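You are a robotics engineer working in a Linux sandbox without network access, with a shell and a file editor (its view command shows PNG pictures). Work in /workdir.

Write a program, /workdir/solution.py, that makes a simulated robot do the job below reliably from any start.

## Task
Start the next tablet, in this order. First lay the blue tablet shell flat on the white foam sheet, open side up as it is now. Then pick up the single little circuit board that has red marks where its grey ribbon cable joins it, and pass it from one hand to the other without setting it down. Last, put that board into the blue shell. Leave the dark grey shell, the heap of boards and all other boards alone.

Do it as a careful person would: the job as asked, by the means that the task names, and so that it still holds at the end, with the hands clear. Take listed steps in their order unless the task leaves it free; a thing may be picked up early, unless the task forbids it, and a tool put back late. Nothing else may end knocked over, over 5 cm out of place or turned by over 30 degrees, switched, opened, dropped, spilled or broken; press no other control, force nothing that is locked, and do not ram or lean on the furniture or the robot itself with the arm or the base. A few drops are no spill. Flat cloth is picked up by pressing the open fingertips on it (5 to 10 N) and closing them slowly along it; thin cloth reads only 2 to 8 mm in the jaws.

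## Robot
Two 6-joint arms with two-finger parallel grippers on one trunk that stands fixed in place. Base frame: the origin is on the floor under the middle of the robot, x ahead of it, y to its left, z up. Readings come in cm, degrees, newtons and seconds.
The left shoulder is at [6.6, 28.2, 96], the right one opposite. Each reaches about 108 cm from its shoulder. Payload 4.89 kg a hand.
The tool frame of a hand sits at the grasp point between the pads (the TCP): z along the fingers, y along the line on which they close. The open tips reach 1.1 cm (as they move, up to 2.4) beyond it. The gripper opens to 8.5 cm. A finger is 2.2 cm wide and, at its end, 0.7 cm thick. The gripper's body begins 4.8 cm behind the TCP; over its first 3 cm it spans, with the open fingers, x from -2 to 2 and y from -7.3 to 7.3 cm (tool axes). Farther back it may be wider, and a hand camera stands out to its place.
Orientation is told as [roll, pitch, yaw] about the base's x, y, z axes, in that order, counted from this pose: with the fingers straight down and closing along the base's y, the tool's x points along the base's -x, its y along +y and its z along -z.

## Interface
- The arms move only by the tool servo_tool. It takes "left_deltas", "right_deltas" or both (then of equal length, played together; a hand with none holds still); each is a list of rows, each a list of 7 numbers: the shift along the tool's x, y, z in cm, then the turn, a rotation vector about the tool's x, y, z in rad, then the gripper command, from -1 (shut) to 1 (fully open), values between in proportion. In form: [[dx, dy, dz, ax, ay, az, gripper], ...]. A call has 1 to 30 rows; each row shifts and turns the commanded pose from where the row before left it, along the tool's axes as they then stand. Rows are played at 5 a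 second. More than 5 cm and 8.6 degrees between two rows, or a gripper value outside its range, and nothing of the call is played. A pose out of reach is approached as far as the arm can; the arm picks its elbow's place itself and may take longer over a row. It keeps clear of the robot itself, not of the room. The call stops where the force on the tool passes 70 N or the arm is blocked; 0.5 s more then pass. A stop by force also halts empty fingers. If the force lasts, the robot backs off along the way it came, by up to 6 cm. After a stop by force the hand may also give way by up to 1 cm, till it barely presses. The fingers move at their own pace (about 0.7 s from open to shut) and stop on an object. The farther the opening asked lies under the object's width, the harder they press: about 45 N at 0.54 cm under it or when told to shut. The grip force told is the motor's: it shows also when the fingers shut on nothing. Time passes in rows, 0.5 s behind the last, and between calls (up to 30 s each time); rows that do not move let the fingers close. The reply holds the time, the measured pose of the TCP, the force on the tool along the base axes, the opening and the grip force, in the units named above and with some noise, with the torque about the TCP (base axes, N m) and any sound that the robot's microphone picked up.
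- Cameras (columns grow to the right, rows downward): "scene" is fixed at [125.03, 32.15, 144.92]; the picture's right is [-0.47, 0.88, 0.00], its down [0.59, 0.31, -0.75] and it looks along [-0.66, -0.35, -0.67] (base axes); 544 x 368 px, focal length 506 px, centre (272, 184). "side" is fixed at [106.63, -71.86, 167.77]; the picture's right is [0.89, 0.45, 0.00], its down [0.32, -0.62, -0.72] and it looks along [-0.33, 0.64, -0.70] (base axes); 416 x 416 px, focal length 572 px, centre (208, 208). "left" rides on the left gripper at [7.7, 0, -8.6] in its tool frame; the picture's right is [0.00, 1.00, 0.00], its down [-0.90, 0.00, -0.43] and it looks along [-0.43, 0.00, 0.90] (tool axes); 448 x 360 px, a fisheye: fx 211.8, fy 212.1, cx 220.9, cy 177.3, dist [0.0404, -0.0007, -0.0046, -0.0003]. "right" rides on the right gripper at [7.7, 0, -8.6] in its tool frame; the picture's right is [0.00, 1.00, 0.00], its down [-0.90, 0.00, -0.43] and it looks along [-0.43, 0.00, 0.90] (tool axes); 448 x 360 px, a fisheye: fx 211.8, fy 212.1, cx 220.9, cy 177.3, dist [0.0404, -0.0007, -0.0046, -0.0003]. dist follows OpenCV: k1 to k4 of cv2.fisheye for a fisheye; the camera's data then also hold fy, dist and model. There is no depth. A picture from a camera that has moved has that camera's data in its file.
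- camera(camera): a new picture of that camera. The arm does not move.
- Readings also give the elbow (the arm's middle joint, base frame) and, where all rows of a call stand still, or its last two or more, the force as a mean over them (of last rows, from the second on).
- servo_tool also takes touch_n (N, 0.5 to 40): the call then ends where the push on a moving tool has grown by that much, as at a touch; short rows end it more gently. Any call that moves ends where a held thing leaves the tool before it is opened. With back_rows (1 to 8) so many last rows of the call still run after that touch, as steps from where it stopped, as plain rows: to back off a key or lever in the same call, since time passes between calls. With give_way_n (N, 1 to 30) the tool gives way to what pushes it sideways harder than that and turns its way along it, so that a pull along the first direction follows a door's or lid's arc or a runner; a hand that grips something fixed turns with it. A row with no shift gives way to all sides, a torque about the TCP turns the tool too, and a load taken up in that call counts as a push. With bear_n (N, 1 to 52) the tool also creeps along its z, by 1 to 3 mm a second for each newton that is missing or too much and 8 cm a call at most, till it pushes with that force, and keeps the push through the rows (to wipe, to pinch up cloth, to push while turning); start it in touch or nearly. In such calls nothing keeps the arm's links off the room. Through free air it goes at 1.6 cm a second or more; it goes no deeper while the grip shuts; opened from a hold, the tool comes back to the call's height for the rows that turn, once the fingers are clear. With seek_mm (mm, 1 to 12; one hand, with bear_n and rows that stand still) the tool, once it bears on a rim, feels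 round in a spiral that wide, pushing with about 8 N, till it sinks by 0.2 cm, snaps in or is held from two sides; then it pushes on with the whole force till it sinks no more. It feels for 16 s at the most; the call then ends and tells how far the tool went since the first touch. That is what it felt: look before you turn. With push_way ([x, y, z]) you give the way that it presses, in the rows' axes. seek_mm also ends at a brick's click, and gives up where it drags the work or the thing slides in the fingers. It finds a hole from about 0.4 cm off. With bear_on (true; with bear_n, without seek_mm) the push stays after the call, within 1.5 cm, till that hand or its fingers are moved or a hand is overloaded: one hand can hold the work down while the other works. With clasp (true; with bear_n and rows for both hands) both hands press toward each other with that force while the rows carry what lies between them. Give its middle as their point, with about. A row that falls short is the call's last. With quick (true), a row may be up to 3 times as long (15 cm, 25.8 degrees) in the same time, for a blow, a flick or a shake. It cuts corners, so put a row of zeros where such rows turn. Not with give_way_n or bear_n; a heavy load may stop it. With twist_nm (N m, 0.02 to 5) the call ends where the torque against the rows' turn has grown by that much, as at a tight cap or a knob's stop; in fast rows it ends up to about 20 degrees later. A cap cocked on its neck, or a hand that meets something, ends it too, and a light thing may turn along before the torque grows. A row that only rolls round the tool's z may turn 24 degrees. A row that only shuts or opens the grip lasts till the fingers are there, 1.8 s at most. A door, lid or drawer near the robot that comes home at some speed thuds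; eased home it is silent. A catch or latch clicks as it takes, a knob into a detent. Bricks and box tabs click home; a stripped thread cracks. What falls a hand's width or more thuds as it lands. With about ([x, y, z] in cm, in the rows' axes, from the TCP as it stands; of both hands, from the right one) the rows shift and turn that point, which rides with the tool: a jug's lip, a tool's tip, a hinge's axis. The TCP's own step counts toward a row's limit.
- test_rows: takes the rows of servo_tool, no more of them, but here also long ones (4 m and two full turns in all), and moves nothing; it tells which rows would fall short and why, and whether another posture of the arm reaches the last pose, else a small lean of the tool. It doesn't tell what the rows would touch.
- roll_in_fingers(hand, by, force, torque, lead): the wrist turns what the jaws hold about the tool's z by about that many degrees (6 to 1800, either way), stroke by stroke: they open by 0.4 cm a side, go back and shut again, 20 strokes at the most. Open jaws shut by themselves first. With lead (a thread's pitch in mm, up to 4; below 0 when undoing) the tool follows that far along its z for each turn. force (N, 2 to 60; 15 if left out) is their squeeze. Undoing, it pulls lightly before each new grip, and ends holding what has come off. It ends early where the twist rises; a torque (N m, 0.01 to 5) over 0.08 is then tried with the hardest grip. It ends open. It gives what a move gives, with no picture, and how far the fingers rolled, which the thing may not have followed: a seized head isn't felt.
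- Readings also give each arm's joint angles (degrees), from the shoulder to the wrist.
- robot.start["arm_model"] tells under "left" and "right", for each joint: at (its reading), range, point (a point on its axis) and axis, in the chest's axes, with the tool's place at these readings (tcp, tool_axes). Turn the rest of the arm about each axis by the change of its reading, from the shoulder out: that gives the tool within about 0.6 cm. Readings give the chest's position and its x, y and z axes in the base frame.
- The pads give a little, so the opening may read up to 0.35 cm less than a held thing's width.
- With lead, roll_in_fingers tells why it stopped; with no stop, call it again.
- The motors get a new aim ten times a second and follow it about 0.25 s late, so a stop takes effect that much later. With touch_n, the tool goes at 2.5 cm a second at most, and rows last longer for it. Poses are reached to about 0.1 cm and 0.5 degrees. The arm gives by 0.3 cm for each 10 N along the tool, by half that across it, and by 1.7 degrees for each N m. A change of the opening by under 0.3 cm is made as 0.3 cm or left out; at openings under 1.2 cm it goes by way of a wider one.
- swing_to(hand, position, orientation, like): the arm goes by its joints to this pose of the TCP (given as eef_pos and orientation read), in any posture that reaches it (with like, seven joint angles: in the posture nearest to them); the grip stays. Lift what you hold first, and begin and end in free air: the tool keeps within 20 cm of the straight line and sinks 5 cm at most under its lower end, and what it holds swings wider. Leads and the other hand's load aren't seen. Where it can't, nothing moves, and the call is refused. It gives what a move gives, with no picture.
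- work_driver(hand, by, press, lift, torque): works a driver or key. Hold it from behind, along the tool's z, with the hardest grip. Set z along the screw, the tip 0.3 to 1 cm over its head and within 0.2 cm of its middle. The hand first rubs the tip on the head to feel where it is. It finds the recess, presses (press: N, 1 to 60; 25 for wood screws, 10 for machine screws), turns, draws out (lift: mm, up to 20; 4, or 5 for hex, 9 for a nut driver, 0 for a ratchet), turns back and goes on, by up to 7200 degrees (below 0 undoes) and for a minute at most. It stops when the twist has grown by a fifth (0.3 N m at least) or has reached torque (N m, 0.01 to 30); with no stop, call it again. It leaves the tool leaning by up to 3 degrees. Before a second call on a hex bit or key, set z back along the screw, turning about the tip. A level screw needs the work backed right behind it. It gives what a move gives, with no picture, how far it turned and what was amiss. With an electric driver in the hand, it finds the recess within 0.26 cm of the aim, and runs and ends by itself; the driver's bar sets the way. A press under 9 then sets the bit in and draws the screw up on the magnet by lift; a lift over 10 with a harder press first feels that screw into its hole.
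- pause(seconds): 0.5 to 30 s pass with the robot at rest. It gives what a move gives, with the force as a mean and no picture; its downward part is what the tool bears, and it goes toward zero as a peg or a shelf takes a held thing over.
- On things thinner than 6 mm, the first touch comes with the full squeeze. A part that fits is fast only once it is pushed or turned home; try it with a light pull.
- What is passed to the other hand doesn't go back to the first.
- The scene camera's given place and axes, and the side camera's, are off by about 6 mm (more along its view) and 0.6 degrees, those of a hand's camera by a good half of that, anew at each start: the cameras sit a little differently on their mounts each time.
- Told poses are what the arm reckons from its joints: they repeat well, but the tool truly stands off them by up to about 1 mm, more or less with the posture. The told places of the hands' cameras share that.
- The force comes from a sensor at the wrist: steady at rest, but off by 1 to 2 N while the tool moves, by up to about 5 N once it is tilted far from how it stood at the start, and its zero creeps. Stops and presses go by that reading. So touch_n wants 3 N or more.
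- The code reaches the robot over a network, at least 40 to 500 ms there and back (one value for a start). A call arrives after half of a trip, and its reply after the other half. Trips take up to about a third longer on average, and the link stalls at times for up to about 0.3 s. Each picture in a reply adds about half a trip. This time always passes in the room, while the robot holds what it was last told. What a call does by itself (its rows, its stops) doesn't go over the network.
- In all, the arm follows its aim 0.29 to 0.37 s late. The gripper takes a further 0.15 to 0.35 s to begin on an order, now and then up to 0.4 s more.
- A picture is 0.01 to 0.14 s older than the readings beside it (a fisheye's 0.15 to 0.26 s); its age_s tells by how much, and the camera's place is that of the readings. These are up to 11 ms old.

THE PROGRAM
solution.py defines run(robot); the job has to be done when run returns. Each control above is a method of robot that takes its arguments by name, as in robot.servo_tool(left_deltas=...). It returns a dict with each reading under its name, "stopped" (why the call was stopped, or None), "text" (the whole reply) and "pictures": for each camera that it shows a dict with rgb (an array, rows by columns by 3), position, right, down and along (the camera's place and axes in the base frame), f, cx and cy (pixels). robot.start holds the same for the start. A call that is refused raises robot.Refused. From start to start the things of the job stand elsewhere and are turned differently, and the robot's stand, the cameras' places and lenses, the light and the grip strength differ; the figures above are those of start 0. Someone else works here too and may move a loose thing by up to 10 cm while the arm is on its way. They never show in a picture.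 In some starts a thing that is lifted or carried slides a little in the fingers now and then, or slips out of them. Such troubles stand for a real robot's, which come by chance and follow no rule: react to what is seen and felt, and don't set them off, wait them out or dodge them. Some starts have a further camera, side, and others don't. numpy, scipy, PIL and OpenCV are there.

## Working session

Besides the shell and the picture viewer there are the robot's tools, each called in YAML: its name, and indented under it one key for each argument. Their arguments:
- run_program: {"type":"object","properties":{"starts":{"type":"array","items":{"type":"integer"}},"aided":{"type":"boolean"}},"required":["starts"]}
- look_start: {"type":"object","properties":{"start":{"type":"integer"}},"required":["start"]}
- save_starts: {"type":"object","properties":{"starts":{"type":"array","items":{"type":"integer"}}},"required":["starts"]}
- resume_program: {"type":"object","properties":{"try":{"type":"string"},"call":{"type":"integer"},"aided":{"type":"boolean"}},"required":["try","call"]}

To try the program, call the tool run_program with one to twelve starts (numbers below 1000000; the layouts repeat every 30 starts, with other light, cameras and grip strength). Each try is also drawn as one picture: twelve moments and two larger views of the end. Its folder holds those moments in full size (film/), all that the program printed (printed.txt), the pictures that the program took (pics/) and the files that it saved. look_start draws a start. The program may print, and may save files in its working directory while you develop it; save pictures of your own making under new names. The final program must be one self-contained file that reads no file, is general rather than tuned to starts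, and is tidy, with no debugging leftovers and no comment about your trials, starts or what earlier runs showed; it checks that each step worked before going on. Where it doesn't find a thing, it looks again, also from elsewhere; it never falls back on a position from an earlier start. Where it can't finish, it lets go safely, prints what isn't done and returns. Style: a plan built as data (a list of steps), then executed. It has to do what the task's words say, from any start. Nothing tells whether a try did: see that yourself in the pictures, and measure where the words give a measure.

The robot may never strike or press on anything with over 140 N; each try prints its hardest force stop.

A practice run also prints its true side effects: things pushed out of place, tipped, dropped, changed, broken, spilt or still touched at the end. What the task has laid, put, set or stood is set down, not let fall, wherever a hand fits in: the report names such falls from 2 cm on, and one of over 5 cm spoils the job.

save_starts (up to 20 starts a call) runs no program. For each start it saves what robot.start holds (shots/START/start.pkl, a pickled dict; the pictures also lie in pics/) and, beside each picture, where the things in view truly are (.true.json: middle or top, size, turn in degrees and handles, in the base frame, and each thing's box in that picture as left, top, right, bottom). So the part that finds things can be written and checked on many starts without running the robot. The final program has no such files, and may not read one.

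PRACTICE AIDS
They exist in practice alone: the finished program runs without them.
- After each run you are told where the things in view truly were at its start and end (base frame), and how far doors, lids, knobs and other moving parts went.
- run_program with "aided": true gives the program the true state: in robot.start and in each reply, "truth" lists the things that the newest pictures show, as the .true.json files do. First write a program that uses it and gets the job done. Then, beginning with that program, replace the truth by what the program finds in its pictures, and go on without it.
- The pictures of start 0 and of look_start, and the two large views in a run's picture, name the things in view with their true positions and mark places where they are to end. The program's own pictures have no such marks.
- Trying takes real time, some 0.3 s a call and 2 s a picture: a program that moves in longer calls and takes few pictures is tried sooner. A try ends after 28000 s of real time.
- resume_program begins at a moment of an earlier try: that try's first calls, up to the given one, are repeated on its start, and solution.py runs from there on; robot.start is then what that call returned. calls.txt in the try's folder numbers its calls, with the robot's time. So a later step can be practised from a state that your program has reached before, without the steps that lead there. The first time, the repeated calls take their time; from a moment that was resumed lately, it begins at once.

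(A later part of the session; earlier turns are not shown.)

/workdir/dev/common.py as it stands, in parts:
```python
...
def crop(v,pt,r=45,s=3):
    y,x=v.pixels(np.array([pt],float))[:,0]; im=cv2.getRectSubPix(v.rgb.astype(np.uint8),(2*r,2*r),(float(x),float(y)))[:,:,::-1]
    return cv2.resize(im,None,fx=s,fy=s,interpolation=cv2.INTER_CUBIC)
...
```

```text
truly, parts that move: ribbon cable turns from 0 (shut) to 120 (open) degrees: 2 at the start, 2 to 2 on the way, 2 at the end; tweezer leg turns from 0 (shut) to 3 (open) degrees: -0 at the start, -0 to -0 on the way, -0 at the end; ribbon cable turns from 0 (shut) to 120 (open) degrees: -8.6 at the start, -8.6 to -8.6 on the way, -8.6 at the end; ribbon cable turns from 0 (shut) to 120 (open) degrees: 8.3 at the start, 8.3 to 8.7 on the way, 8.7 at the end; ribbon cable turns from 0 (shut) to 120 (open) degrees: -0.7 at the start, -0.7 to -0.7 on the way, -0.7 at the end; ribbon cable turns from 0 (shut) to 120 (open) degrees: -0.9 at the start, -0.9 to -0.9 on the way, -0.9 at the end; ribbon cable turns from 0 (shut) to 120 (open) degrees: -0.4 at the start, -0.4 to -0.4 on the way, -0.4 at the end; ribbon cable turns from 0 (shut) to 120 (open) degrees: -2.8 at the start, -2.8 to -2.8 on the way, -2.8 at the end
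Done: the shell lies on the foam, and the board, passed from hand to hand, lies in the shell.

start 137: the program ran to its end; ended at 189 s after 85 calls; force stops 0; side effects: none; picture: runs/022_start137/film.png
truly, at the start (base frame, cm): tablet shell middle [81.0, 15.6, 76.4], turned -82.0 degrees; foam sheet middle [97.1, -8.3, 76.0], its own corners [[81.8, 1.4, 76.1], [83.9, -17.3, 76.1], [112.4, -18.0, 75.8], [110.3, 0.8, 75.8]], 100% lying open; returned board middle [72.0, -11.0, 79.4], turned 90.0 degrees; earth cord middle [70.8, -19.7, 76.2]; sponge middle [72.0, -11.0, 77.6]; ribbon cable middle [72.0, -6.4, 79.2], turned to 2.0 degrees (shut 0.0, open 120.0); screw shaker middle [69.0, 33.5, 77.5], turned -70.0 degrees; steel bracket middle [74.9, -47.4, 96.6], turned -115.0 degrees; ribbon cable middle [72.0, 0.1, 78.5], turned to 8.3 degrees (shut 0.0, open 120.0); strap snap middle [80.2, -18.2, 77.0], turned 134.0 degrees; tweezer leg middle [71.5, -52.4, 96.9], turned to -0.0 degrees (shut 0.0, open 3.0); tweezers middle [71.8, -52.4, 96.9], turned -56.0 degrees; wrist strap middle [82.8, -20.9, 77.1], its own corners [[80.4, -18.7, 76.1], [80.7, -18.4, 76.1], [80.7, -18.4, 78.2], [80.5, -18.7, 78.2]], 17% lying open; ribbon cable middle [77.4, -37.6, 76.7], turned to -0.7 degrees (shut 0.0, open 120.0); ribbon cable middle [80.4, -33.8, 77.5], turned to -8.6 degrees (shut 0.0, open 120.0); ribbon cable middle [78.6, -35.8, 76.1], turned to -0.9 degrees (shut 0.0, open 120.0)
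truly, at the end (base frame, cm): tablet shell middle [97.0, -8.2, 76.5], turned -90.0 degrees; foam sheet middle [97.1, -8.3, 76.0], its own corners [[81.8, 1.4, 76.1], [83.9, -17.3, 76.1], [112.4, -18.0, 75.8], [110.3, 0.8, 75.8]], 100% lying open; returned board middle [92.8, -9.2, 76.5], turned 14.0 degrees; steel bracket middle [74.9, -47.4, 96.6], turned -115.0 degrees; screw shaker middle [69.0, 33.5, 77.5], turned -70.0 degrees; tweezer leg middle [71.5, -52.4, 96.9], turned to -0.0 degrees (shut 0.0, open 3.0); tweezers middle [71.8, -52.4, 96.9], turned -56.0 degrees; earth cord middle [70.8, -19.7, 76.2]; sponge middle [72.0, -11.2, 77.6]; cover tray middle [74.0, -58.2, 94.4], turned 91.0 degrees; ribbon cable middle [77.4, -37.6, 76.7], turned to -0.7 degrees (shut 0.0, open 120.0); ribbon cable middle [77.2, -38.6, 76.1], turned to -0.4 degrees (shut 0.0, open 120.0); ribbon cable middle [80.4, -33.8, 77.5], turned to -8.6 degrees (shut 0.0, open 120.0); strap snap middle [80.2, -18.2, 77.0], turned 134.0 degrees; ribbon cable middle [78.6, -35.8, 76.1], turned to -0.9 degrees (shut 0.0, open 120.0); ribbon cable middle [79.1, -37.9, 76.8], turned to -3.1 degrees (shut 0.0, open 120.0)
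truly, parts that move: ribbon cable turns from 0 (shut) to 120 (open) degrees: 2 at the start, 2 to 2.1 on the way, 2.1 at the end; ribbon cable turns from 0 (shut) to 120 (open) degrees: 8.3 at the start, 8.3 to 8.8 on the way, 8.8 at the end; tweezer leg turns from 0 (shut) to 3 (open) degrees: -0 at the start, -0 to -0 on the way, -0 at the end; ribbon cable turns from 0 (shut) to 120 (open) degrees: -0.7 at the start, -0.7 to -0.7 on the way, -0.7 at the end; ribbon cable turns from 0 (shut) to 120 (open) degrees: -8.6 at the start, -8.6 to -8.6 on the way, -8.6 at the end; ribbon cable turns from 0 (shut) to 120 (open) degrees: -0.9 at the start, -0.9 to -0.9 on the way, -0.9 at the end; ribbon cable turns from 0 (shut) to 120 (open) degrees: -0.4 at the start, -0.4 to -0.4 on the way, -0.4 at the end; emergency stop slides from 0 (shut) to 6 (open) mm: 0 at the start, 0 to 0 on the way, 0 at the end
Done: the shell lies on the foam, and the board, passed from hand to hand, lies in the shell.

start 138: the program ran to its end; ended at 205 s after 86 calls; force stops 0; side effects: none; picture: runs/022_start138/film.png
truly, at the start (base frame, cm): tablet shell middle [71.1, 4.8, 76.4], turned 95.0 degrees; foam sheet middle [97.1, -13.3, 76.0], its own corners [[81.8, -3.6, 76.1], [83.9, -22.3, 76.1], [112.4, -23.0, 75.8], [110.3, -4.2, 75.8]], 100% lying open; returned board middle [72.0, -16.0, 79.4], turned 90.0 degrees; screw shaker middle [69.0, 28.5, 77.5], turned -70.0 degrees; earth cord middle [70.8, -24.7, 76.2]; sponge middle [72.0, -16.0, 77.6]; ribbon cable middle [72.0, -11.4, 79.2], turned to 2.0 degrees (shut 0.0, open 120.0); steel bracket middle [74.9, -52.4, 96.6], turned -115.0 degrees; strap snap middle [80.2, -23.2, 77.0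], turned 134.0 degrees; wrist strap middle [82.8, -25.9, 77.1], its own corners [[80.4, -23.7, 76.1], [80.7, -23.4, 76.1], [80.7, -23.4, 78.2], [80.5, -23.7, 78.2]], 17% lying open; ribbon cable middle [72.0, -4.9, 78.5], turned to 8.3 degrees (shut 0.0, open 120.0); tweezer leg middle [71.5, -57.4, 96.9], turned to -0.0 degrees (shut 0.0, open 3.0); ribbon cable middle [80.4, -38.8, 77.5], turned to -8.6 degrees (shut 0.0, open 120.0); tweezers middle [71.8, -57.4, 96.9], turned -56.0 degrees; emergency stop middle [93.1, 36.5, 84.6], slid to 0.0 (shut 0.0, open 0.6); ribbon cable middle [77.4, -42.6, 76.7], turned to -0.7 degrees (shut 0.0, open 120.0)
truly, at the end (base frame, cm): tablet shell middle [97.2, -13.3, 76.5], turned 90.0 degrees; foam sheet middle [97.1, -13.3, 76.0], its own corners [[81.8, -3.6, 76.1], [83.9, -22.3, 76.1], [112.4, -23.0, 75.8], [110.3, -4.2, 75.8]], 100% lying open; returned board middle [92.7, -14.4, 76.5], turned 23.0 degrees; screw shaker middle [69.0, 28.5, 77.5], turned -70.0 degrees; earth cord middle [70.8, -24.7, 76.2]; sponge middle [72.0, -16.4, 77.6]; steel bracket middle [74.9, -52.4, 96.6], turned -115.0 degrees; tweezer leg middle [71.5, -57.4, 96.9], turned to -0.0 degrees (shut 0.0, open 3.0); tweezers middle [71.8, -57.4, 96.9], turned -56.0 degrees; strap snap middle [80.2, -23.2, 77.0], turned 134.0 degrees; ribbon cable middle [77.4, -42.6, 76.7], turned to -0.7 degrees (shut 0.0, open 120.0); ribbon cable middle [80.4, -38.8, 77.5], turned to -8.6 degrees (shut 0.0, open 120.0); wrist strap middle [82.8, -25.9, 77.1], its own corners [[80.4, -23.7, 76.1], [80.7, -23.4, 76.1], [80.7, -23.4, 78.2], [80.5, -23.7, 78.2]], 17% lying open; ribbon cable middle [78.6, -40.8, 76.1], turned to -0.9 degrees (shut 0.0, open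 120.0); ribbon cable middle [77.2, -43.6, 76.1], turned to -0.4 degrees (shut 0.0, open 120.0); ribbon cable middle [79.1, -42.9, 76.8], turned to -3.1 degrees (shut 0.0, open 120.0)
truly, parts that move: ribbon cable turns from 0 (shut) to 120 (open) degrees: 2 at the start, 1.9 to 2 on the way, 1.9 at the end; ribbon cable turns from 0 (shut) to 120 (open) degrees: 8.3 at the start, 8.3 to 8.8 on the way, 8.8 at the end; tweezer leg turns from 0 (shut) to 3 (open) degrees: -0 at the start, -0 to -0 on the way, -0 at the end; ribbon cable turns from 0 (shut) to 120 (open) degrees: -8.6 at the start, -8.6 to -8.6 on the way, -8.6 at the end; emergency stop slides from 0 (shut) to 6 (open) mm: 0 at the start, 0 to 0 on the way, 0 at the end; ribbon cable turns from 0 (shut) to 120 (open) degrees: -0.7 at the start, -0.7 to -0.7 on the way, -0.7 at the end; belt stop button slides from 0 (shut) to 4 (open) mm: -0 at the start, -0 to -0 on the way, -0 at the end; belt speed dial turns from 0 (shut) to 90 (open) degrees: 0 at the start, 0 to 0 on the way, 0 at the end
Done: the shell lies on the foam, and the board, passed from hand to hand, lies in the shell.

start 139: the program ran to its end; ended at 178 s after 84 calls; force stops 0; side effects: none; picture: runs/022_start139/film.png
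truly, at the start (base frame, cm): tablet shell middle [83.2, 13.4, 76.4], turned 104.0 degrees; foam sheet middle [92.1, -8.3, 76.0], its own corners [[76.8, 1.4, 76.1], [78.9, -17.3, 76.1], [107.4, -18.0, 75.8], [105.3, 0.8, 75.8]], 100% lying open; returned board middle [67.0, -11.0, 79.4], turned 90.0 degrees; earth cord middle [65.8, -19.7, 76.2]; sponge middle [67.0, -11.0, 77.6]; ribbon cable middle [67.0, -6.4, 79.2], turned to 2.0 degrees (shut 0.0, open 120.0); screw shaker middle [64.0, 33.5, 77.5], turned -70.0 degrees; strap snap middle [75.2, -18.2, 77.0], turned 134.0 degrees; ribbon cable middle [67.0, 0.1, 78.5], turned to 8.3 degrees (shut 0.0, open 120.0); steel bracket middle [69.9, -47.4, 96.6], turned -115.0 degrees; wrist strap middle [77.8, -20.9, 77.1], its own corners [[75.4, -18.7, 76.1], [75.7, -18.4, 76.1], [75.7, -18.4, 78.2], [75.5, -18.7, 78.2]], 17% lying open; emergency stop middle [88.1, 41.5, 84.6], slid to 0.0 (shut 0.0, open 0.6); ribbon cable middle [75.4, -33.8, 77.5], turned to -8.6 degrees (shut 0.0, open 120.0); ribbon cable middle [72.4, -37.6, 76.7], turned to -0.7 degrees (shut 0.0, open 120.0); tweezer leg middle [66.5, -52.4, 96.9], turned to -0.0 degrees (shut 0.0, open 3.0); ribbon cable middle [73.6, -35.8, 76.1], turned to -0.9 degrees (shut 0.0, open 120.0)
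truly, at the end (base frame, cm): tablet shell middle [92.1, -8.3, 76.5], turned 90.0 degrees; foam sheet middle [92.1, -8.3, 76.0], its own corners [[76.8, 1.4, 76.1], [78.9, -17.3, 76.1], [107.4, -18.0, 75.8], [105.3, 0.8, 75.8]], 100% lying open; returned board middle [87.5, -9.4, 76.5], turned 16.0 degrees; screw shaker middle [64.0, 33.5, 77.5], turned -70.0 degrees; tweezers middle [66.8, -52.4, 96.9], turned -56.0 degrees; earth cord middle [65.8, -19.7, 76.2]; sponge middle [67.0, -10.8, 77.6]; ribbon cable middle [72.4, -37.6, 76.7], turned to -0.7 degrees (shut 0.0, open 120.0); ribbon cable middle [75.4, -33.8, 77.5], turned to -8.6 degrees (shut 0.0, open 120.0); strap snap middle [75.2, -18.2, 77.0], turned 134.0 degrees; cover tray middle [69.0, -58.2, 94.4], turned 91.0 degrees; ribbon cable middle [72.2, -38.6, 76.1], turned to -0.4 degrees (shut 0.0, open 120.0); ribbon cable middle [73.6, -35.8, 76.1], turned to -0.9 degrees (shut 0.0, open 120.0); ribbon cable middle [74.1, -37.9, 76.8], turned to -3.1 degrees (shut 0.0, open 120.0); ribbon cable middle [73.7, -38.8, 76.8], turned to -2.8 degrees (shut 0.0, open 120.0); ribbon cable middle [75.7, -38.2, 77.3], turned to 0.8 degrees (shut 0.0, open 120.0)
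truly, parts that move: ribbon cable turns from 0 (shut) to 120 (open) degrees: 2 at the start, 2 to 2.3 on the way, 2.3 at the end; ribbon cable turns from 0 (shut) to 120 (open) degrees: 8.3 at the start, 8.3 to 8.7 on the way, 8.7 at the end; emergency stop slides from 0 (shut) to 6 (open) mm: 0 at the start, 0 to 0 on the way, 0 at the end; ribbon cable turns from 0 (shut) to 120 (open) degrees: -8.6 at the start, -8.6 to -8.6 on the way, -8.6 at the end; ribbon cable turns from 0 (shut) to 120 (open) degrees: -0.7 at the start, -0.7 to -0.7 on the way, -0.7 at the end; tweezer leg turns from 0 (shut) to 3 (open) degrees: -0 at the start, -0 to -0 on the way, -0 at the end; ribbon cable turns from 0 (shut) to 120 (open) degrees: -0.9 at the start, -0.9 to -0.9 on the way, -0.9 at the end; belt stop button slides from 0 (shut) to 4 (open) mm: -0 at the start, -0 to -0 on the way, -0 at the end
Done: the shell lies on the foam, and the board, passed from hand to hand, lies in the shell.

start 140: the program ran to its end; ended at 181 s after 86 calls; force stops 0; side effects: none; picture: runs/022_start140/film.png
truly, at the start (base frame, cm): tablet shell middle [73.7, 16.9, 76.4], turned 76.0 degrees; foam sheet middle [97.1, -3.3, 76.0], its own corners [[81.8, 6.4, 76.1], [83.9, -12.3, 76.1], [112.4, -13.0, 75.8], [110.3, 5.8, 75.8]], 100% lying open; returned board middle [72.0, -6.0, 79.4], turned 90.0 degrees; earth cord middle [70.8, -14.7, 76.2]; screw shaker middle [69.0, 38.5, 77.5], turned -70.0 degrees; sponge middle [72.0, -6.0, 77.6]; ribbon cable middle [72.0, -1.4, 79.2], turned to 2.0 degrees (shut 0.0, open 120.0); steel bracket middle [74.9, -42.4, 96.6], turned -115.0 degrees; ribbon cable middle [72.0, 5.1, 78.5], turned to 8.3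 degrees (shut 0.0, open 120.0); tweezer leg middle [71.5, -47.4, 96.9], turned to -0.0 degrees (shut 0.0, open 3.0); strap snap middle [80.2, -13.2, 77.0], turned 134.0 degrees; tweezers middle [71.8, -47.4, 96.9], turned -56.0 degrees; wrist strap middle [82.8, -15.9, 77.1], its own corners [[80.4, -13.7, 76.1], [80.7, -13.4, 76.1], [80.7, -13.4, 78.2], [80.5, -13.7, 78.2]], 17% lying open; ribbon cable middle [80.4, -28.8, 77.5], turned to -8.6 degrees (shut 0.0, open 120.0); ribbon cable middle [77.4, -32.6, 76.7], turned to -0.7 degrees (shut 0.0, open 120.0); ribbon cable middle [78.6, -30.8, 76.1], turned to -0.9 degrees (shut 0.0, open 120.0)
truly, at the end (base frame, cm): tablet shell middle [97.2, -3.2, 76.5], turned 90.0 degrees; foam sheet middle [97.1, -3.3, 76.0], its own corners [[81.8, 6.4, 76.1], [83.9, -12.3, 76.1], [112.4, -12.9, 75.8], [110.3, 5.8, 75.8]], 100% lying open; returned board middle [92.6, -4.2, 76.5], turned 16.0 degrees; steel bracket middle [74.9, -42.4, 96.6], turned -115.0 degrees; tweezer leg middle [71.5, -47.4, 96.9], turned to -0.0 degrees (shut 0.0, open 3.0); tweezers middle [71.8, -47.4, 96.9], turned -56.0 degrees; screw shaker middle [69.0, 38.5, 77.5], turned -70.0 degrees; cover tray middle [74.0, -53.2, 94.4], turned 91.0 degrees; earth cord middle [70.8, -14.7, 76.2]; foam tray middle [74.4, -53.6, 90.3], turned -89.0 degrees; ribbon cable middle [77.4, -32.6, 76.7], turned to -0.7 degrees (shut 0.0, open 120.0); ribbon cable middle [77.2, -33.6, 76.1], turned to -0.4 degrees (shut 0.0, open 120.0); sponge middle [72.0, -5.9, 77.6]; ribbon cable middle [78.7, -33.8, 76.8], turned to -2.8 degrees (shut 0.0, open 120.0); ribbon cable middle [78.6, -30.8, 76.1], turned to -0.9 degrees (shut 0.0, open 120.0); ribbon cable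 middle [79.1, -32.9, 76.8], turned to -3.1 degrees (shut 0.0, open 120.0)
truly, parts that move: ribbon cable turns from 0 (shut) to 120 (open) degrees: 2 at the start, 2 to 2.3 on the way, 2.3 at the end; ribbon cable turns from 0 (shut) to 120 (open) degrees: 8.3 at the start, 8.3 to 8.8 on the way, 8.8 at the end; tweezer leg turns from 0 (shut) to 3 (open) degrees: -0 at the start, -0 to -0 on the way, -0 at the end; ribbon cable turns from 0 (shut) to 120 (open) degrees: -8.6 at the start, -8.6 to -8.6 on the way, -8.6 at the end; ribbon cable turns from 0 (shut) to 120 (open) degrees: -0.7 at the start, -0.7 to -0.7 on the way, -0.7 at the end; ribbon cable turns from 0 (shut) to 120 (open) degrees: -0.9 at the start, -0.9 to -0.9 on the way, -0.9 at the end; ribbon cable turns from 0 (shut) to 120 (open) degrees: -0.4 at the start, -0.4 to -0.4 on the way, -0.4 at the end; ribbon cable turns from 0 (shut) to 120 (open) degrees: -2.8 at the start, -2.8 to -2.8 on the way, -2.8 at the end
Done: the shell lies on the foam, and the board, passed from hand to hand, lies in the shell.

start 141: the program ran to its end; ended at 205 s after 86 calls; force stops 0; side effects: none; picture: runs/022_start141/film.png
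truly, at the start (base frame, cm): tablet shell middle [69.0, 6.5, 76.4], turned 82.0 degrees; foam sheet middle [97.1, -8.3, 76.0], its own corners [[81.8, 1.4, 76.1], [83.9, -17.3, 76.1], [112.4, -18.0, 75.8], [110.3, 0.8, 75.8]], 100% lying open; returned board middle [72.0, -11.0, 79.4], turned 90.0 degrees; steel bracket middle [74.9, -47.4, 96.6], turned -115.0 degrees; tweezer leg middle [71.5, -52.4, 96.9], turned to -0.0 degrees (shut 0.0, open 3.0); tweezers middle [71.8, -52.4, 96.9], turned -56.0 degrees; cover tray middle [74.0, -58.2, 94.4], turned 91.0 degrees; screw shaker middle [69.0, 33.5, 77.5], turned -70.0 degrees; ribbon cable middle [80.4, -33.8, 77.5], turned to -8.6 degrees (shut 0.0, open 120.0); ribbon cable middle [77.4, -37.6, 76.7], turned to -0.7 degrees (shut 0.0, open 120.0); ribbon cable middle [79.1, -37.9, 76.8], turned to -3.1 degrees (shut 0.0, open 120.0); ribbon cable middle [78.7, -38.8, 76.8], turned to -2.8 degrees (shut 0.0, open 120.0); ribbon cable middle [80.7, -38.2, 77.3], turned to 0.8 degrees (shut 0.0, open 120.0); ribbon cable middle [81.2, -37.6, 77.4], turned to -4.6 degrees (shut 0.0, open 120.0); ribbon cable middle [77.2, -38.6, 76.1], turned to -0.4 degrees (shut 0.0, open 120.0); ribbon cable middle [78.6, -35.8, 76.1], turned to -0.9 degrees (shut 0.0, open 120.0)
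truly, at the end (base frame, cm): tablet shell middle [97.2, -8.3, 76.5], turned 89.0 degrees; foam sheet middle [97.1, -8.3, 76.0], its own corners [[81.8, 1.4, 76.1], [83.9, -17.3, 76.1], [112.4, -18.0, 75.8], [110.3, 0.8, 75.8]], 100% lying open; returned board middle [92.7, -9.3, 76.5], turned 14.0 degrees; screw shaker middle [69.0, 33.5, 77.5], turned -70.0 degrees; earth cord middle [70.8, -19.7, 76.2]; sponge middle [72.0, -10.8, 77.6]; cover tray middle [74.0, -58.2, 94.4], turned 91.0 degrees; ribbon cable middle [77.4, -37.6, 76.7], turned to -0.7 degrees (shut 0.0, open 120.0); ribbon cable middle [77.2, -38.6, 76.1], turned to -0.4 degrees (shut 0.0, open 120.0); ribbon cable middle [80.4, -33.8, 77.5], turned to -8.6 degrees (shut 0.0, open 120.0); strap snap middle [80.2, -18.2, 77.0], turned 134.0 degrees; ribbon cable middle [78.6, -35.8, 76.1], turned to -0.9 degrees (shut 0.0, open 120.0); ribbon cable middle [79.1, -37.9, 76.8], turned to -3.1 degrees (shut 0.0, open 120.0); ribbon cable middle [78.7, -38.8, 76.8], turned to -2.8 degrees (shut 0.0, open 120.0); ribbon cable middle [80.2, -38.4, 77.0], turned to 0.9 degrees (shut 0.0, open 120.0); ribbon cable middle [80.7, -38.2, 77.3], turned to 0.8 degrees (shut 0.0, open 120.0)
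truly, parts that move: tweezer leg turns from 0 (shut) to 3 (open) degrees: -0 at the start, -0 to -0 on the way, -0 at the end; ribbon cable turns from 0 (shut) to 120 (open) degrees: -8.6 at the start, -8.6 to -8.6 on the way, -8.6 at the end; ribbon cable turns from 0 (shut) to 120 (open) degrees: -0.7 at the start, -0.7 to -0.7 on the way, -0.7 at the end; ribbon cable turns from 0 (shut) to 120 (open) degrees: -3.1 at the start, -3.1 to -3.1 on the way, -3.1 at the end; ribbon cable turns from 0 (shut) to 120 (open) degrees: -2.8 at the start, -2.8 to -2.8 on the way, -2.8 at the end; ribbon cable turns from 0 (shut) to 120 (open) degrees: 0.8 at the start, 0.8 to 0.8 on the way, 0.8 at the end; ribbon cable turns from 0 (shut) to 120 (open) degrees: -4.6 at the start, -4.6 to -4.6 on the way, -4.6 at the end; ribbon cable turns from 0 (shut) to 120 (open) degrees: -0.4 at the start, -0.4 to -0.4 on the way, -0.4 at the end
Done: the shell lies on the foam, and the board, passed from hand to hand, lies in the shell.
```

View /workdir/runs/022_start131/film.png

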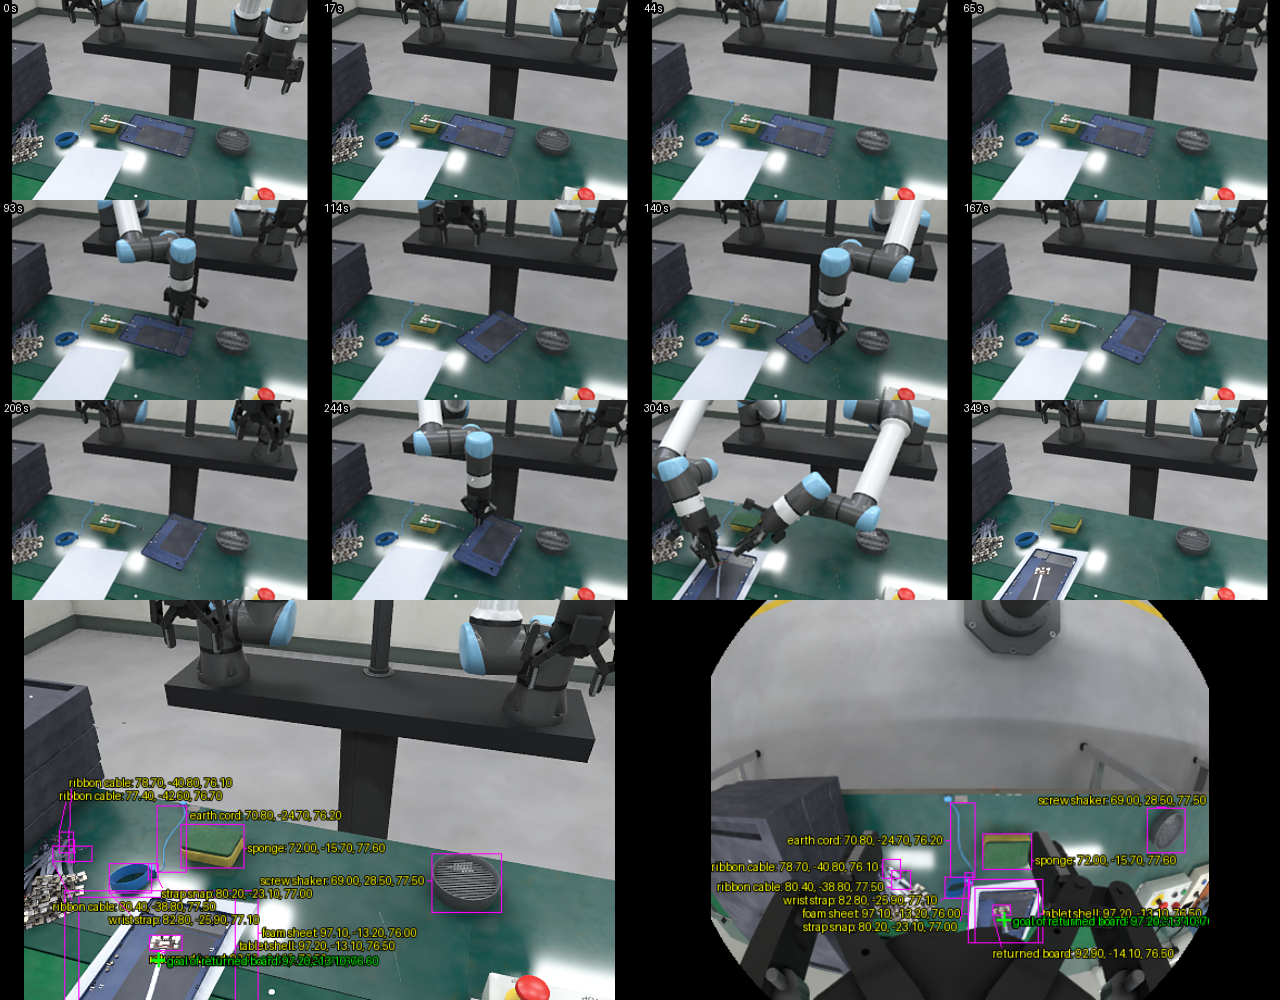

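```bash
cd /workdir && ls runs | tail -14 && ls runs/022_start131 runs/022_start131/film && cat runs/022_start131/printed.txt && wc -l solution.py && grep -c "DEV HARNESS" solution.py; cp solution.py dev/solution_022.py
```

```text
021_start3
021_start8
022_start130
022_start131
022_start132
022_start133
022_start134
022_start135
022_start136
022_start137
022_start138
022_start139
022_start140
022_start141
runs/022_start131:
calls.txt
film
film.png
pics
printed.txt
solution.py

runs/022_start131/film:
00_0s.png
01_17s.png
02_44s.png
03_65s.png
04_93s.png
05_114s.png
06_140s.png
07_167s.png
08_206s.png
09_244s.png
10_304s.png
11_349s.png
Trying to lay the shell on the foam: the right arm stopped: stopped in row 19 (right hand): the held thing left the tool; the commanded pose is now the measured one.
Trying to lay the shell on the foam: the left arm stopped: stopped in row 6 (left hand): the held thing left the tool; the commanded pose is now the measured one.
Trying to lay the shell on the foam: the left arm stopped: stopped in row 7 (left hand): the held thing left the tool; the commanded pose is now the measured one.
Done: the shell lies on the foam, and the board, passed from hand to hand, lies in the shell.
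1352 solution.py
0
```

```bash
cd /workdir && mkdir -p v && cat > /tmp/ends.py <<'EOF'
import sys,glob,os
from PIL import Image, ImageDraw
runs=sorted(glob.glob('/workdir/runs/%s_*'%sys.argv[1]))
ims=[]
for r in runs:
    ps=sorted(glob.glob(r+'/pics/*right.png'))
    im=Image.open(ps[-1]).convert('RGB').crop((64,20,384,300))
    ImageDraw.Draw(im).text((4,4),os.path.basename(r),fill=(255,255,0))
    ims.append(im)
W=4;H=(len(ims)+W-1)//W
s=Image.new('RGB',(320*W,280*H))
for i,im in enumerate(ims): s.paste(im,(320*(i%W),280*(i//W)))
s.save('/workdir/v/ends.png')
EOF
python3 /tmp/ends.py 022; cp /tmp/ends.py dev/ends.py; tail -25 runs/022_start130/calls.txt | cut -c1-200
```

```text
61 151.9 s servo_tool
62 156.9 s servo_tool
63 159.7 s servo_tool
64 160.0 s camera
65 160.6 s camera
66 162.7 s servo_tool
67 163.1 s camera
68 163.6 s camera
69 166.5 s servo_tool
70 168.7 s servo_tool
71 170.9 s servo_tool
72 174.3 s servo_tool
73 178.7 s servo_tool
74 179.0 s camera
75 180.9 s servo_tool
76 183.7 s servo_tool
77 186.4 s servo_tool
78 187.8 s servo_tool
79 189.9 s servo_tool
80 191.7 s servo_tool
81 193.5 s servo_tool
82 198.9 s servo_tool
83 203.1 s servo_tool
84 203.5 s camera
85 208.4 s servo_tool
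```

View /workdir/v/ends.png

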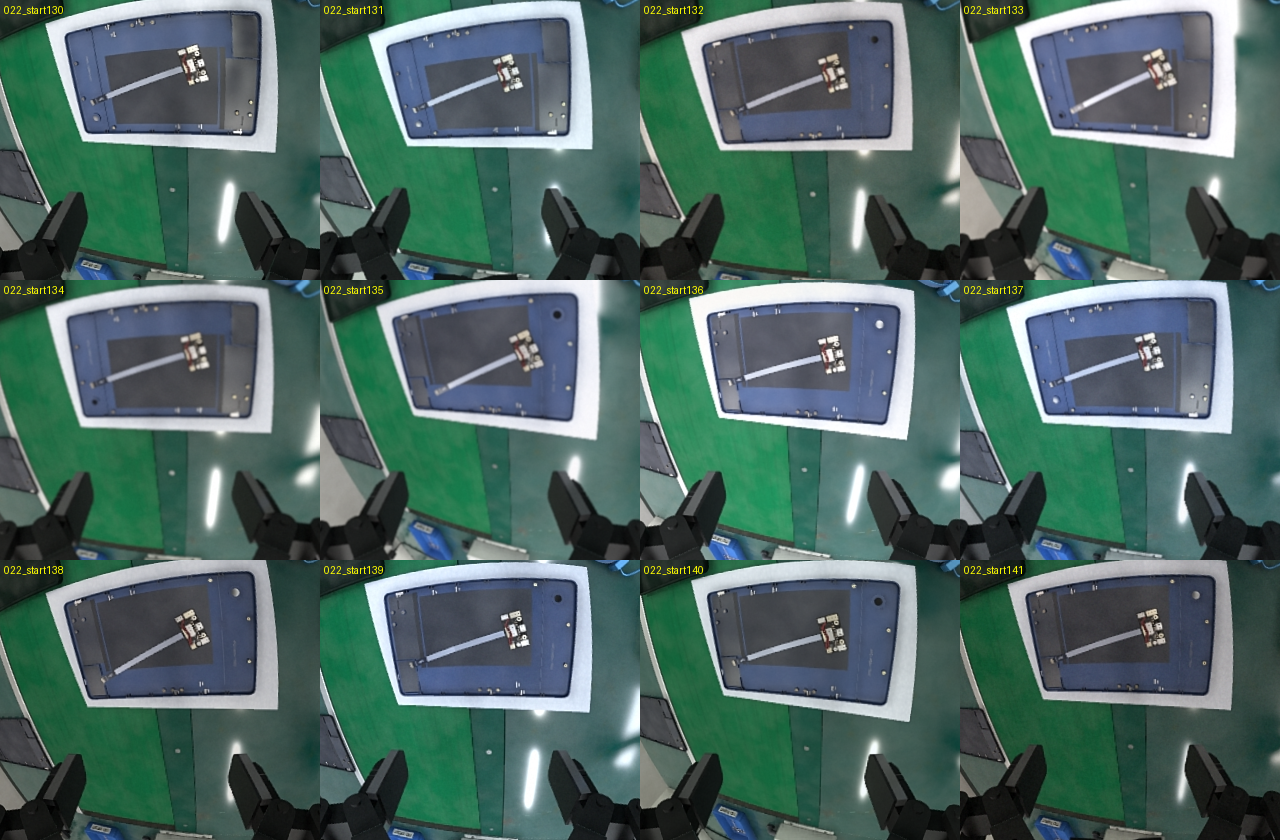

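run_program:
  starts: [442,443,444,445,446,447,448,449,450,451,452,453]

```text
start 442: the program ran to its end; ended at 825 s after 353 calls; force stops 1, the hardest at 70 N; side effects: sponge tipped; reel board on the floor; sponge on the floor; strap snap was pushed out of place; foam was pushed out of place; sponge was pushed out of place; picture: runs/023_start442/film.png
truly, at the start (base frame, cm): tablet shell middle [65.6, 3.9, 76.4], turned 11.0 degrees; foam sheet middle [92.1, -13.3, 76.0], its own corners [[76.8, -3.6, 76.1], [78.9, -22.3, 76.1], [107.4, -23.0, 75.8], [105.3, -4.2, 75.8]], 100% lying open; returned board middle [67.0, -16.0, 79.4], turned 90.0 degrees; emergency stop middle [88.1, 36.5, 84.6], slid to 0.0 (shut 0.0, open 0.6); screw shaker middle [64.0, 28.5, 77.5], turned -70.0 degrees; earth cord middle [65.8, -24.7, 76.2]; sponge middle [67.0, -16.0, 77.6]; ribbon cable middle [67.0, -11.4, 79.2], turned to 2.0 degrees (shut 0.0, open 120.0); strap snap middle [75.2, -23.2, 77.0], turned 134.0 degrees; steel bracket middle [69.9, -52.4, 96.6], turned -115.0 degrees; wrist strap middle [77.8, -25.9, 77.1], its own corners [[75.4, -23.7, 76.1], [75.7, -23.4, 76.1], [75.7, -23.4, 78.2], [75.5, -23.7, 78.2]], 17% lying open; belt stop button middle [87.5, 44.7, 82.2], slid to -0.0 (shut 0.0, open 0.4); ribbon cable middle [75.4, -38.8, 77.5], turned to -8.6 degrees (shut 0.0, open 120.0); charging board middle [81.8, -36.2, 77.7], turned -137.0 degrees; ribbon cable middle [67.0, -4.9, 78.5], turned to 8.3 degrees (shut 0.0, open 120.0); belt start button middle [87.5, 49.7, 82.2], slid to -0.0 (shut 0.0, open 0.4)
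truly, at the end (base frame, cm): tablet shell middle [70.4, -12.1, 76.5], turned -97.0 degrees; foam sheet middle [67.8, -12.0, 76.1], its own corners [[54.9, 0.7, 76.1], [53.0, -18.0, 76.1], [80.7, -24.7, 76.1], [82.6, -5.9, 76.1]], 100% lying open; returned board middle [47.5, -15.1, 0.1], turned -145.0 degrees; earth cord middle [64.6, -27.3, 76.2]; screw shaker middle [64.0, 28.5, 77.5], turned -70.0 degrees; steel bracket middle [69.9, -52.4, 96.6], turned -115.0 degrees; strap snap middle [71.5, -23.7, 77.0], turned -170.0 degrees; tweezer leg middle [66.5, -57.4, 96.9], turned to -0.0 degrees (shut 0.0, open 3.0); tweezers middle [66.8, -57.4, 96.9], turned -56.0 degrees; wrist strap middle [74.7, -25.9, 77.1], its own corners [[72.1, -23.8, 76.1], [72.0, -23.4, 76.1], [72.0, -23.4, 78.2], [72.1, -23.8, 78.2]], 17% lying open; ribbon cable middle [75.4, -38.8, 77.5], turned to -8.6 degrees (shut 0.0, open 120.0); ribbon cable middle [72.4, -42.6, 76.7], turned to -0.7 degrees (shut 0.0, open 120.0); ribbon cable middle [73.6, -40.8, 76.1], turned to -0.9 degrees (shut 0.0, open 120.0); ribbon cable middle [72.2, -43.6, 76.1], turned to -0.4 degrees (shut 0.0, open 120.0); ribbon cable middle [74.1, -42.9, 76.8], turned to -3.1 degrees (shut 0.0, open 120.0); ribbon cable middle [73.7, -43.8, 76.8], turned to -2.8 degrees (shut 0.0, open 120.0)
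truly, parts that move: emergency stop slides from 0 (shut) to 6 (open) mm: 0 at the start, 0 to 0 on the way, 0 at the end; ribbon cable turns from 0 (shut) to 120 (open) degrees: 2 at the start, 2 to 2.2 on the way, 2.2 at the end; belt stop button slides from 0 (shut) to 4 (open) mm: -0 at the start, -0 to -0 on the way, -0 at the end; ribbon cable turns from 0 (shut) to 120 (open) degrees: -8.6 at the start, -8.6 to -8.6 on the way, -8.6 at the end; ribbon cable turns from 0 (shut) to 120 (open) degrees: 8.3 at the start, 8.3 to 8.8 on the way, 8.8 at the end; belt start button slides from 0 (shut) to 4 (open) mm: -0 at the start, -0 to -0 on the way, -0 at the end; belt speed dial turns from 0 (shut) to 90 (open) degrees: 0 at the start, 0 to 0 on the way, 0 at the end; ribbon cable turns from 0 (shut) to 120 (open) degrees: 2 at the start, -8.6 to 2 on the way, -8.6 at the end
Trying to pick up the board: the right arm stopped: stopped in row 10 (right hand): the held thing left the tool; the commanded pose is now the measured one.
Trying to pass the board to the other hand: the right arm stopped: stopped in row 12 (right hand): the force on the tool passed its limit at 70 N (the readings are from after the stop) (hand on the other arm); the commanded pose is now the measured one.
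Trying to put the board into the shell: the blue shell is not where it was expected.
Trying to lay the shell on the foam: no way for the shell to the foam.
Trying to lay the shell on the foam: the shell sags in the fingers.
Trying to check the result and clear the hands: the board is not where it was expected.
Trying to find the board with the red marks: the board with the red marks is not to be seen.
Trying to find the board with the red marks: the board with the red marks is not to be seen.
Trying to find the board with the red marks: the board with the red marks is not to be seen.
Trying to find the board with the red marks: the board with the red marks is not to be seen.
Trying to find the board with the red marks: the board with the red marks is not to be seen.
Trying to find the board with the red marks: the board with the red marks is not to be seen.
Not done: find the board with the red marks; find the blue shell; lay the shell on the foam; fetch the board, if it has fallen; pick up the board; pass the board to the other hand; put the board into the shell; check the result and clear the hands.

start 443: the program ran to its end; ended at 208 s after 86 calls; force stops 0; side effects: none; picture: runs/023_start443/film.png
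truly, at the start (base frame, cm): tablet shell middle [65.5, 9.3, 76.4], turned 167.0 degrees; foam sheet middle [92.1, -8.3, 76.0], its own corners [[76.8, 1.4, 76.1], [78.9, -17.3, 76.1], [107.4, -18.0, 75.8], [105.3, 0.8, 75.8]], 100% lying open; returned board middle [67.0, -11.0, 79.4], turned 90.0 degrees; ribbon cable middle [67.0, -6.4, 79.2], turned to 2.0 degrees (shut 0.0, open 120.0); sponge middle [67.0, -11.0, 77.6]; earth cord middle [65.8, -19.7, 76.2]; screw shaker middle [64.0, 33.5, 77.5], turned -70.0 degrees; ribbon cable middle [67.0, 0.1, 78.5], turned to 8.3 degrees (shut 0.0, open 120.0); strap snap middle [75.2, -18.2, 77.0], turned 134.0 degrees; wrist strap middle [77.8, -20.9, 77.1], its own corners [[75.4, -18.7, 76.1], [75.7, -18.4, 76.1], [75.7, -18.4, 78.2], [75.5, -18.7, 78.2]], 17% lying open; steel bracket middle [69.9, -47.4, 96.6], turned -115.0 degrees; ribbon cable middle [75.4, -33.8, 77.5], turned to -8.6 degrees (shut 0.0, open 120.0); emergency stop middle [88.1, 41.5, 84.6], slid to 0.0 (shut 0.0, open 0.6); ribbon cable middle [73.6, -35.8, 76.1], turned to -0.9 degrees (shut 0.0, open 120.0); ribbon cable middle [72.4, -37.6, 76.7], turned to -0.7 degrees (shut 0.0, open 120.0); ribbon cable middle [76.9, -33.9, 76.2], turned to 0.5 degrees (shut 0.0, open 120.0)
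truly, at the end (base frame, cm): tablet shell middle [92.2, -8.3, 76.5], turned 90.0 degrees; foam sheet middle [92.1, -8.3, 76.0], its own corners [[76.8, 1.4, 76.1], [78.9, -17.3, 76.1], [107.4, -17.9, 75.8], [105.3, 0.8, 75.8]], 100% lying open; returned board middle [87.6, -9.4, 76.5], turned 16.0 degrees; steel bracket middle [69.9, -47.4, 96.6], turned -115.0 degrees; tweezer leg middle [66.5, -52.4, 96.9], turned to -0.0 degrees (shut 0.0, open 3.0); screw shaker middle [64.0, 33.5, 77.5], turned -70.0 degrees; tweezers middle [66.8, -52.4, 96.9], turned -56.0 degrees; earth cord middle [65.8, -19.7, 76.2]; sponge middle [67.0, -11.2, 77.6]; ribbon cable middle [72.4, -37.6, 76.7], turned to -0.7 degrees (shut 0.0, open 120.0); ribbon cable middle [75.4, -33.8, 77.5], turned to -8.6 degrees (shut 0.0, open 120.0); cover tray middle [69.0, -58.2, 94.4], turned 91.0 degrees; strap snap middle [75.2, -18.2, 77.0], turned 134.0 degrees; ribbon cable middle [72.2, -38.6, 76.1], turned to -0.4 degrees (shut 0.0, open 120.0); ribbon cable middle [73.6, -35.8, 76.1], turned to -0.9 degrees (shut 0.0, open 120.0); ribbon cable middle [74.1, -37.9, 76.8], turned to -3.1 degrees (shut 0.0, open 120.0)
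truly, parts that move: ribbon cable turns from 0 (shut) to 120 (open) degrees: 2 at the start, 2 to 2.2 on the way, 2.2 at the end; ribbon cable turns from 0 (shut) to 120 (open) degrees: 8.3 at the start, 8.3 to 8.8 on the way, 8.8 at the end; ribbon cable turns from 0 (shut) to 120 (open) degrees: -8.6 at the start, -8.6 to -8.6 on the way, -8.6 at the end; emergency stop slides from 0 (shut) to 6 (open) mm: 0 at the start, 0 to 0 on the way, 0 at the end; ribbon cable turns from 0 (shut) to 120 (open) degrees: -0.9 at the start, -0.9 to -0.9 on the way, -0.9 at the end; ribbon cable turns from 0 (shut) to 120 (open) degrees: -0.7 at the start, -0.7 to -0.7 on the way, -0.7 at the end; ribbon cable turns from 0 (shut) to 120 (open) degrees: 0.5 at the start, 0.5 to 0.5 on the way, 0.5 at the end; tweezer leg turns from 0 (shut) to 3 (open) degrees: -0 at the start, -0 to -0 on the way, -0 at the end
Done: the shell lies on the foam, and the board, passed from hand to hand, lies in the shell.

start 444: the program ran to its end; ended at 183 s after 86 calls; force stops 0; side effects: none; picture: runs/023_start444/film.png
truly, at the start (base frame, cm): tablet shell middle [67.5, 10.1, 76.4], turned 178.0 degrees; foam sheet middle [97.1, -8.3, 76.0], its own corners [[81.8, 1.4, 76.1], [83.9, -17.3, 76.1], [112.4, -18.0, 75.8], [110.3, 0.8, 75.8]], 100% lying open; returned board middle [72.0, -11.0, 79.4], turned 90.0 degrees; ribbon cable middle [72.0, -6.4, 79.2], turned to 2.0 degrees (shut 0.0, open 120.0); sponge middle [72.0, -11.0, 77.6]; earth cord middle [70.8, -19.7, 76.2]; screw shaker middle [69.0, 33.5, 77.5], turned -70.0 degrees; ribbon cable middle [72.0, 0.1, 78.5], turned to 8.3 degrees (shut 0.0, open 120.0); strap snap middle [80.2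, -18.2, 77.0], turned 134.0 degrees; steel bracket middle [74.9, -47.4, 96.6], turned -115.0 degrees; wrist strap middle [82.8, -20.9, 77.1], its own corners [[80.4, -18.7, 76.1], [80.7, -18.4, 76.1], [80.7, -18.4, 78.2], [80.5, -18.7, 78.2]], 17% lying open; ribbon cable middle [80.4, -33.8, 77.5], turned to -8.6 degrees (shut 0.0, open 120.0); tweezer leg middle [71.5, -52.4, 96.9], turned to -0.0 degrees (shut 0.0, open 3.0); ribbon cable middle [77.4, -37.6, 76.7], turned to -0.7 degrees (shut 0.0, open 120.0); ribbon cable middle [78.6, -35.8, 76.1], turned to -0.9 degrees (shut 0.0, open 120.0); ribbon cable middle [77.2, -38.6, 76.1], turned to -0.4 degrees (shut 0.0, open 120.0)
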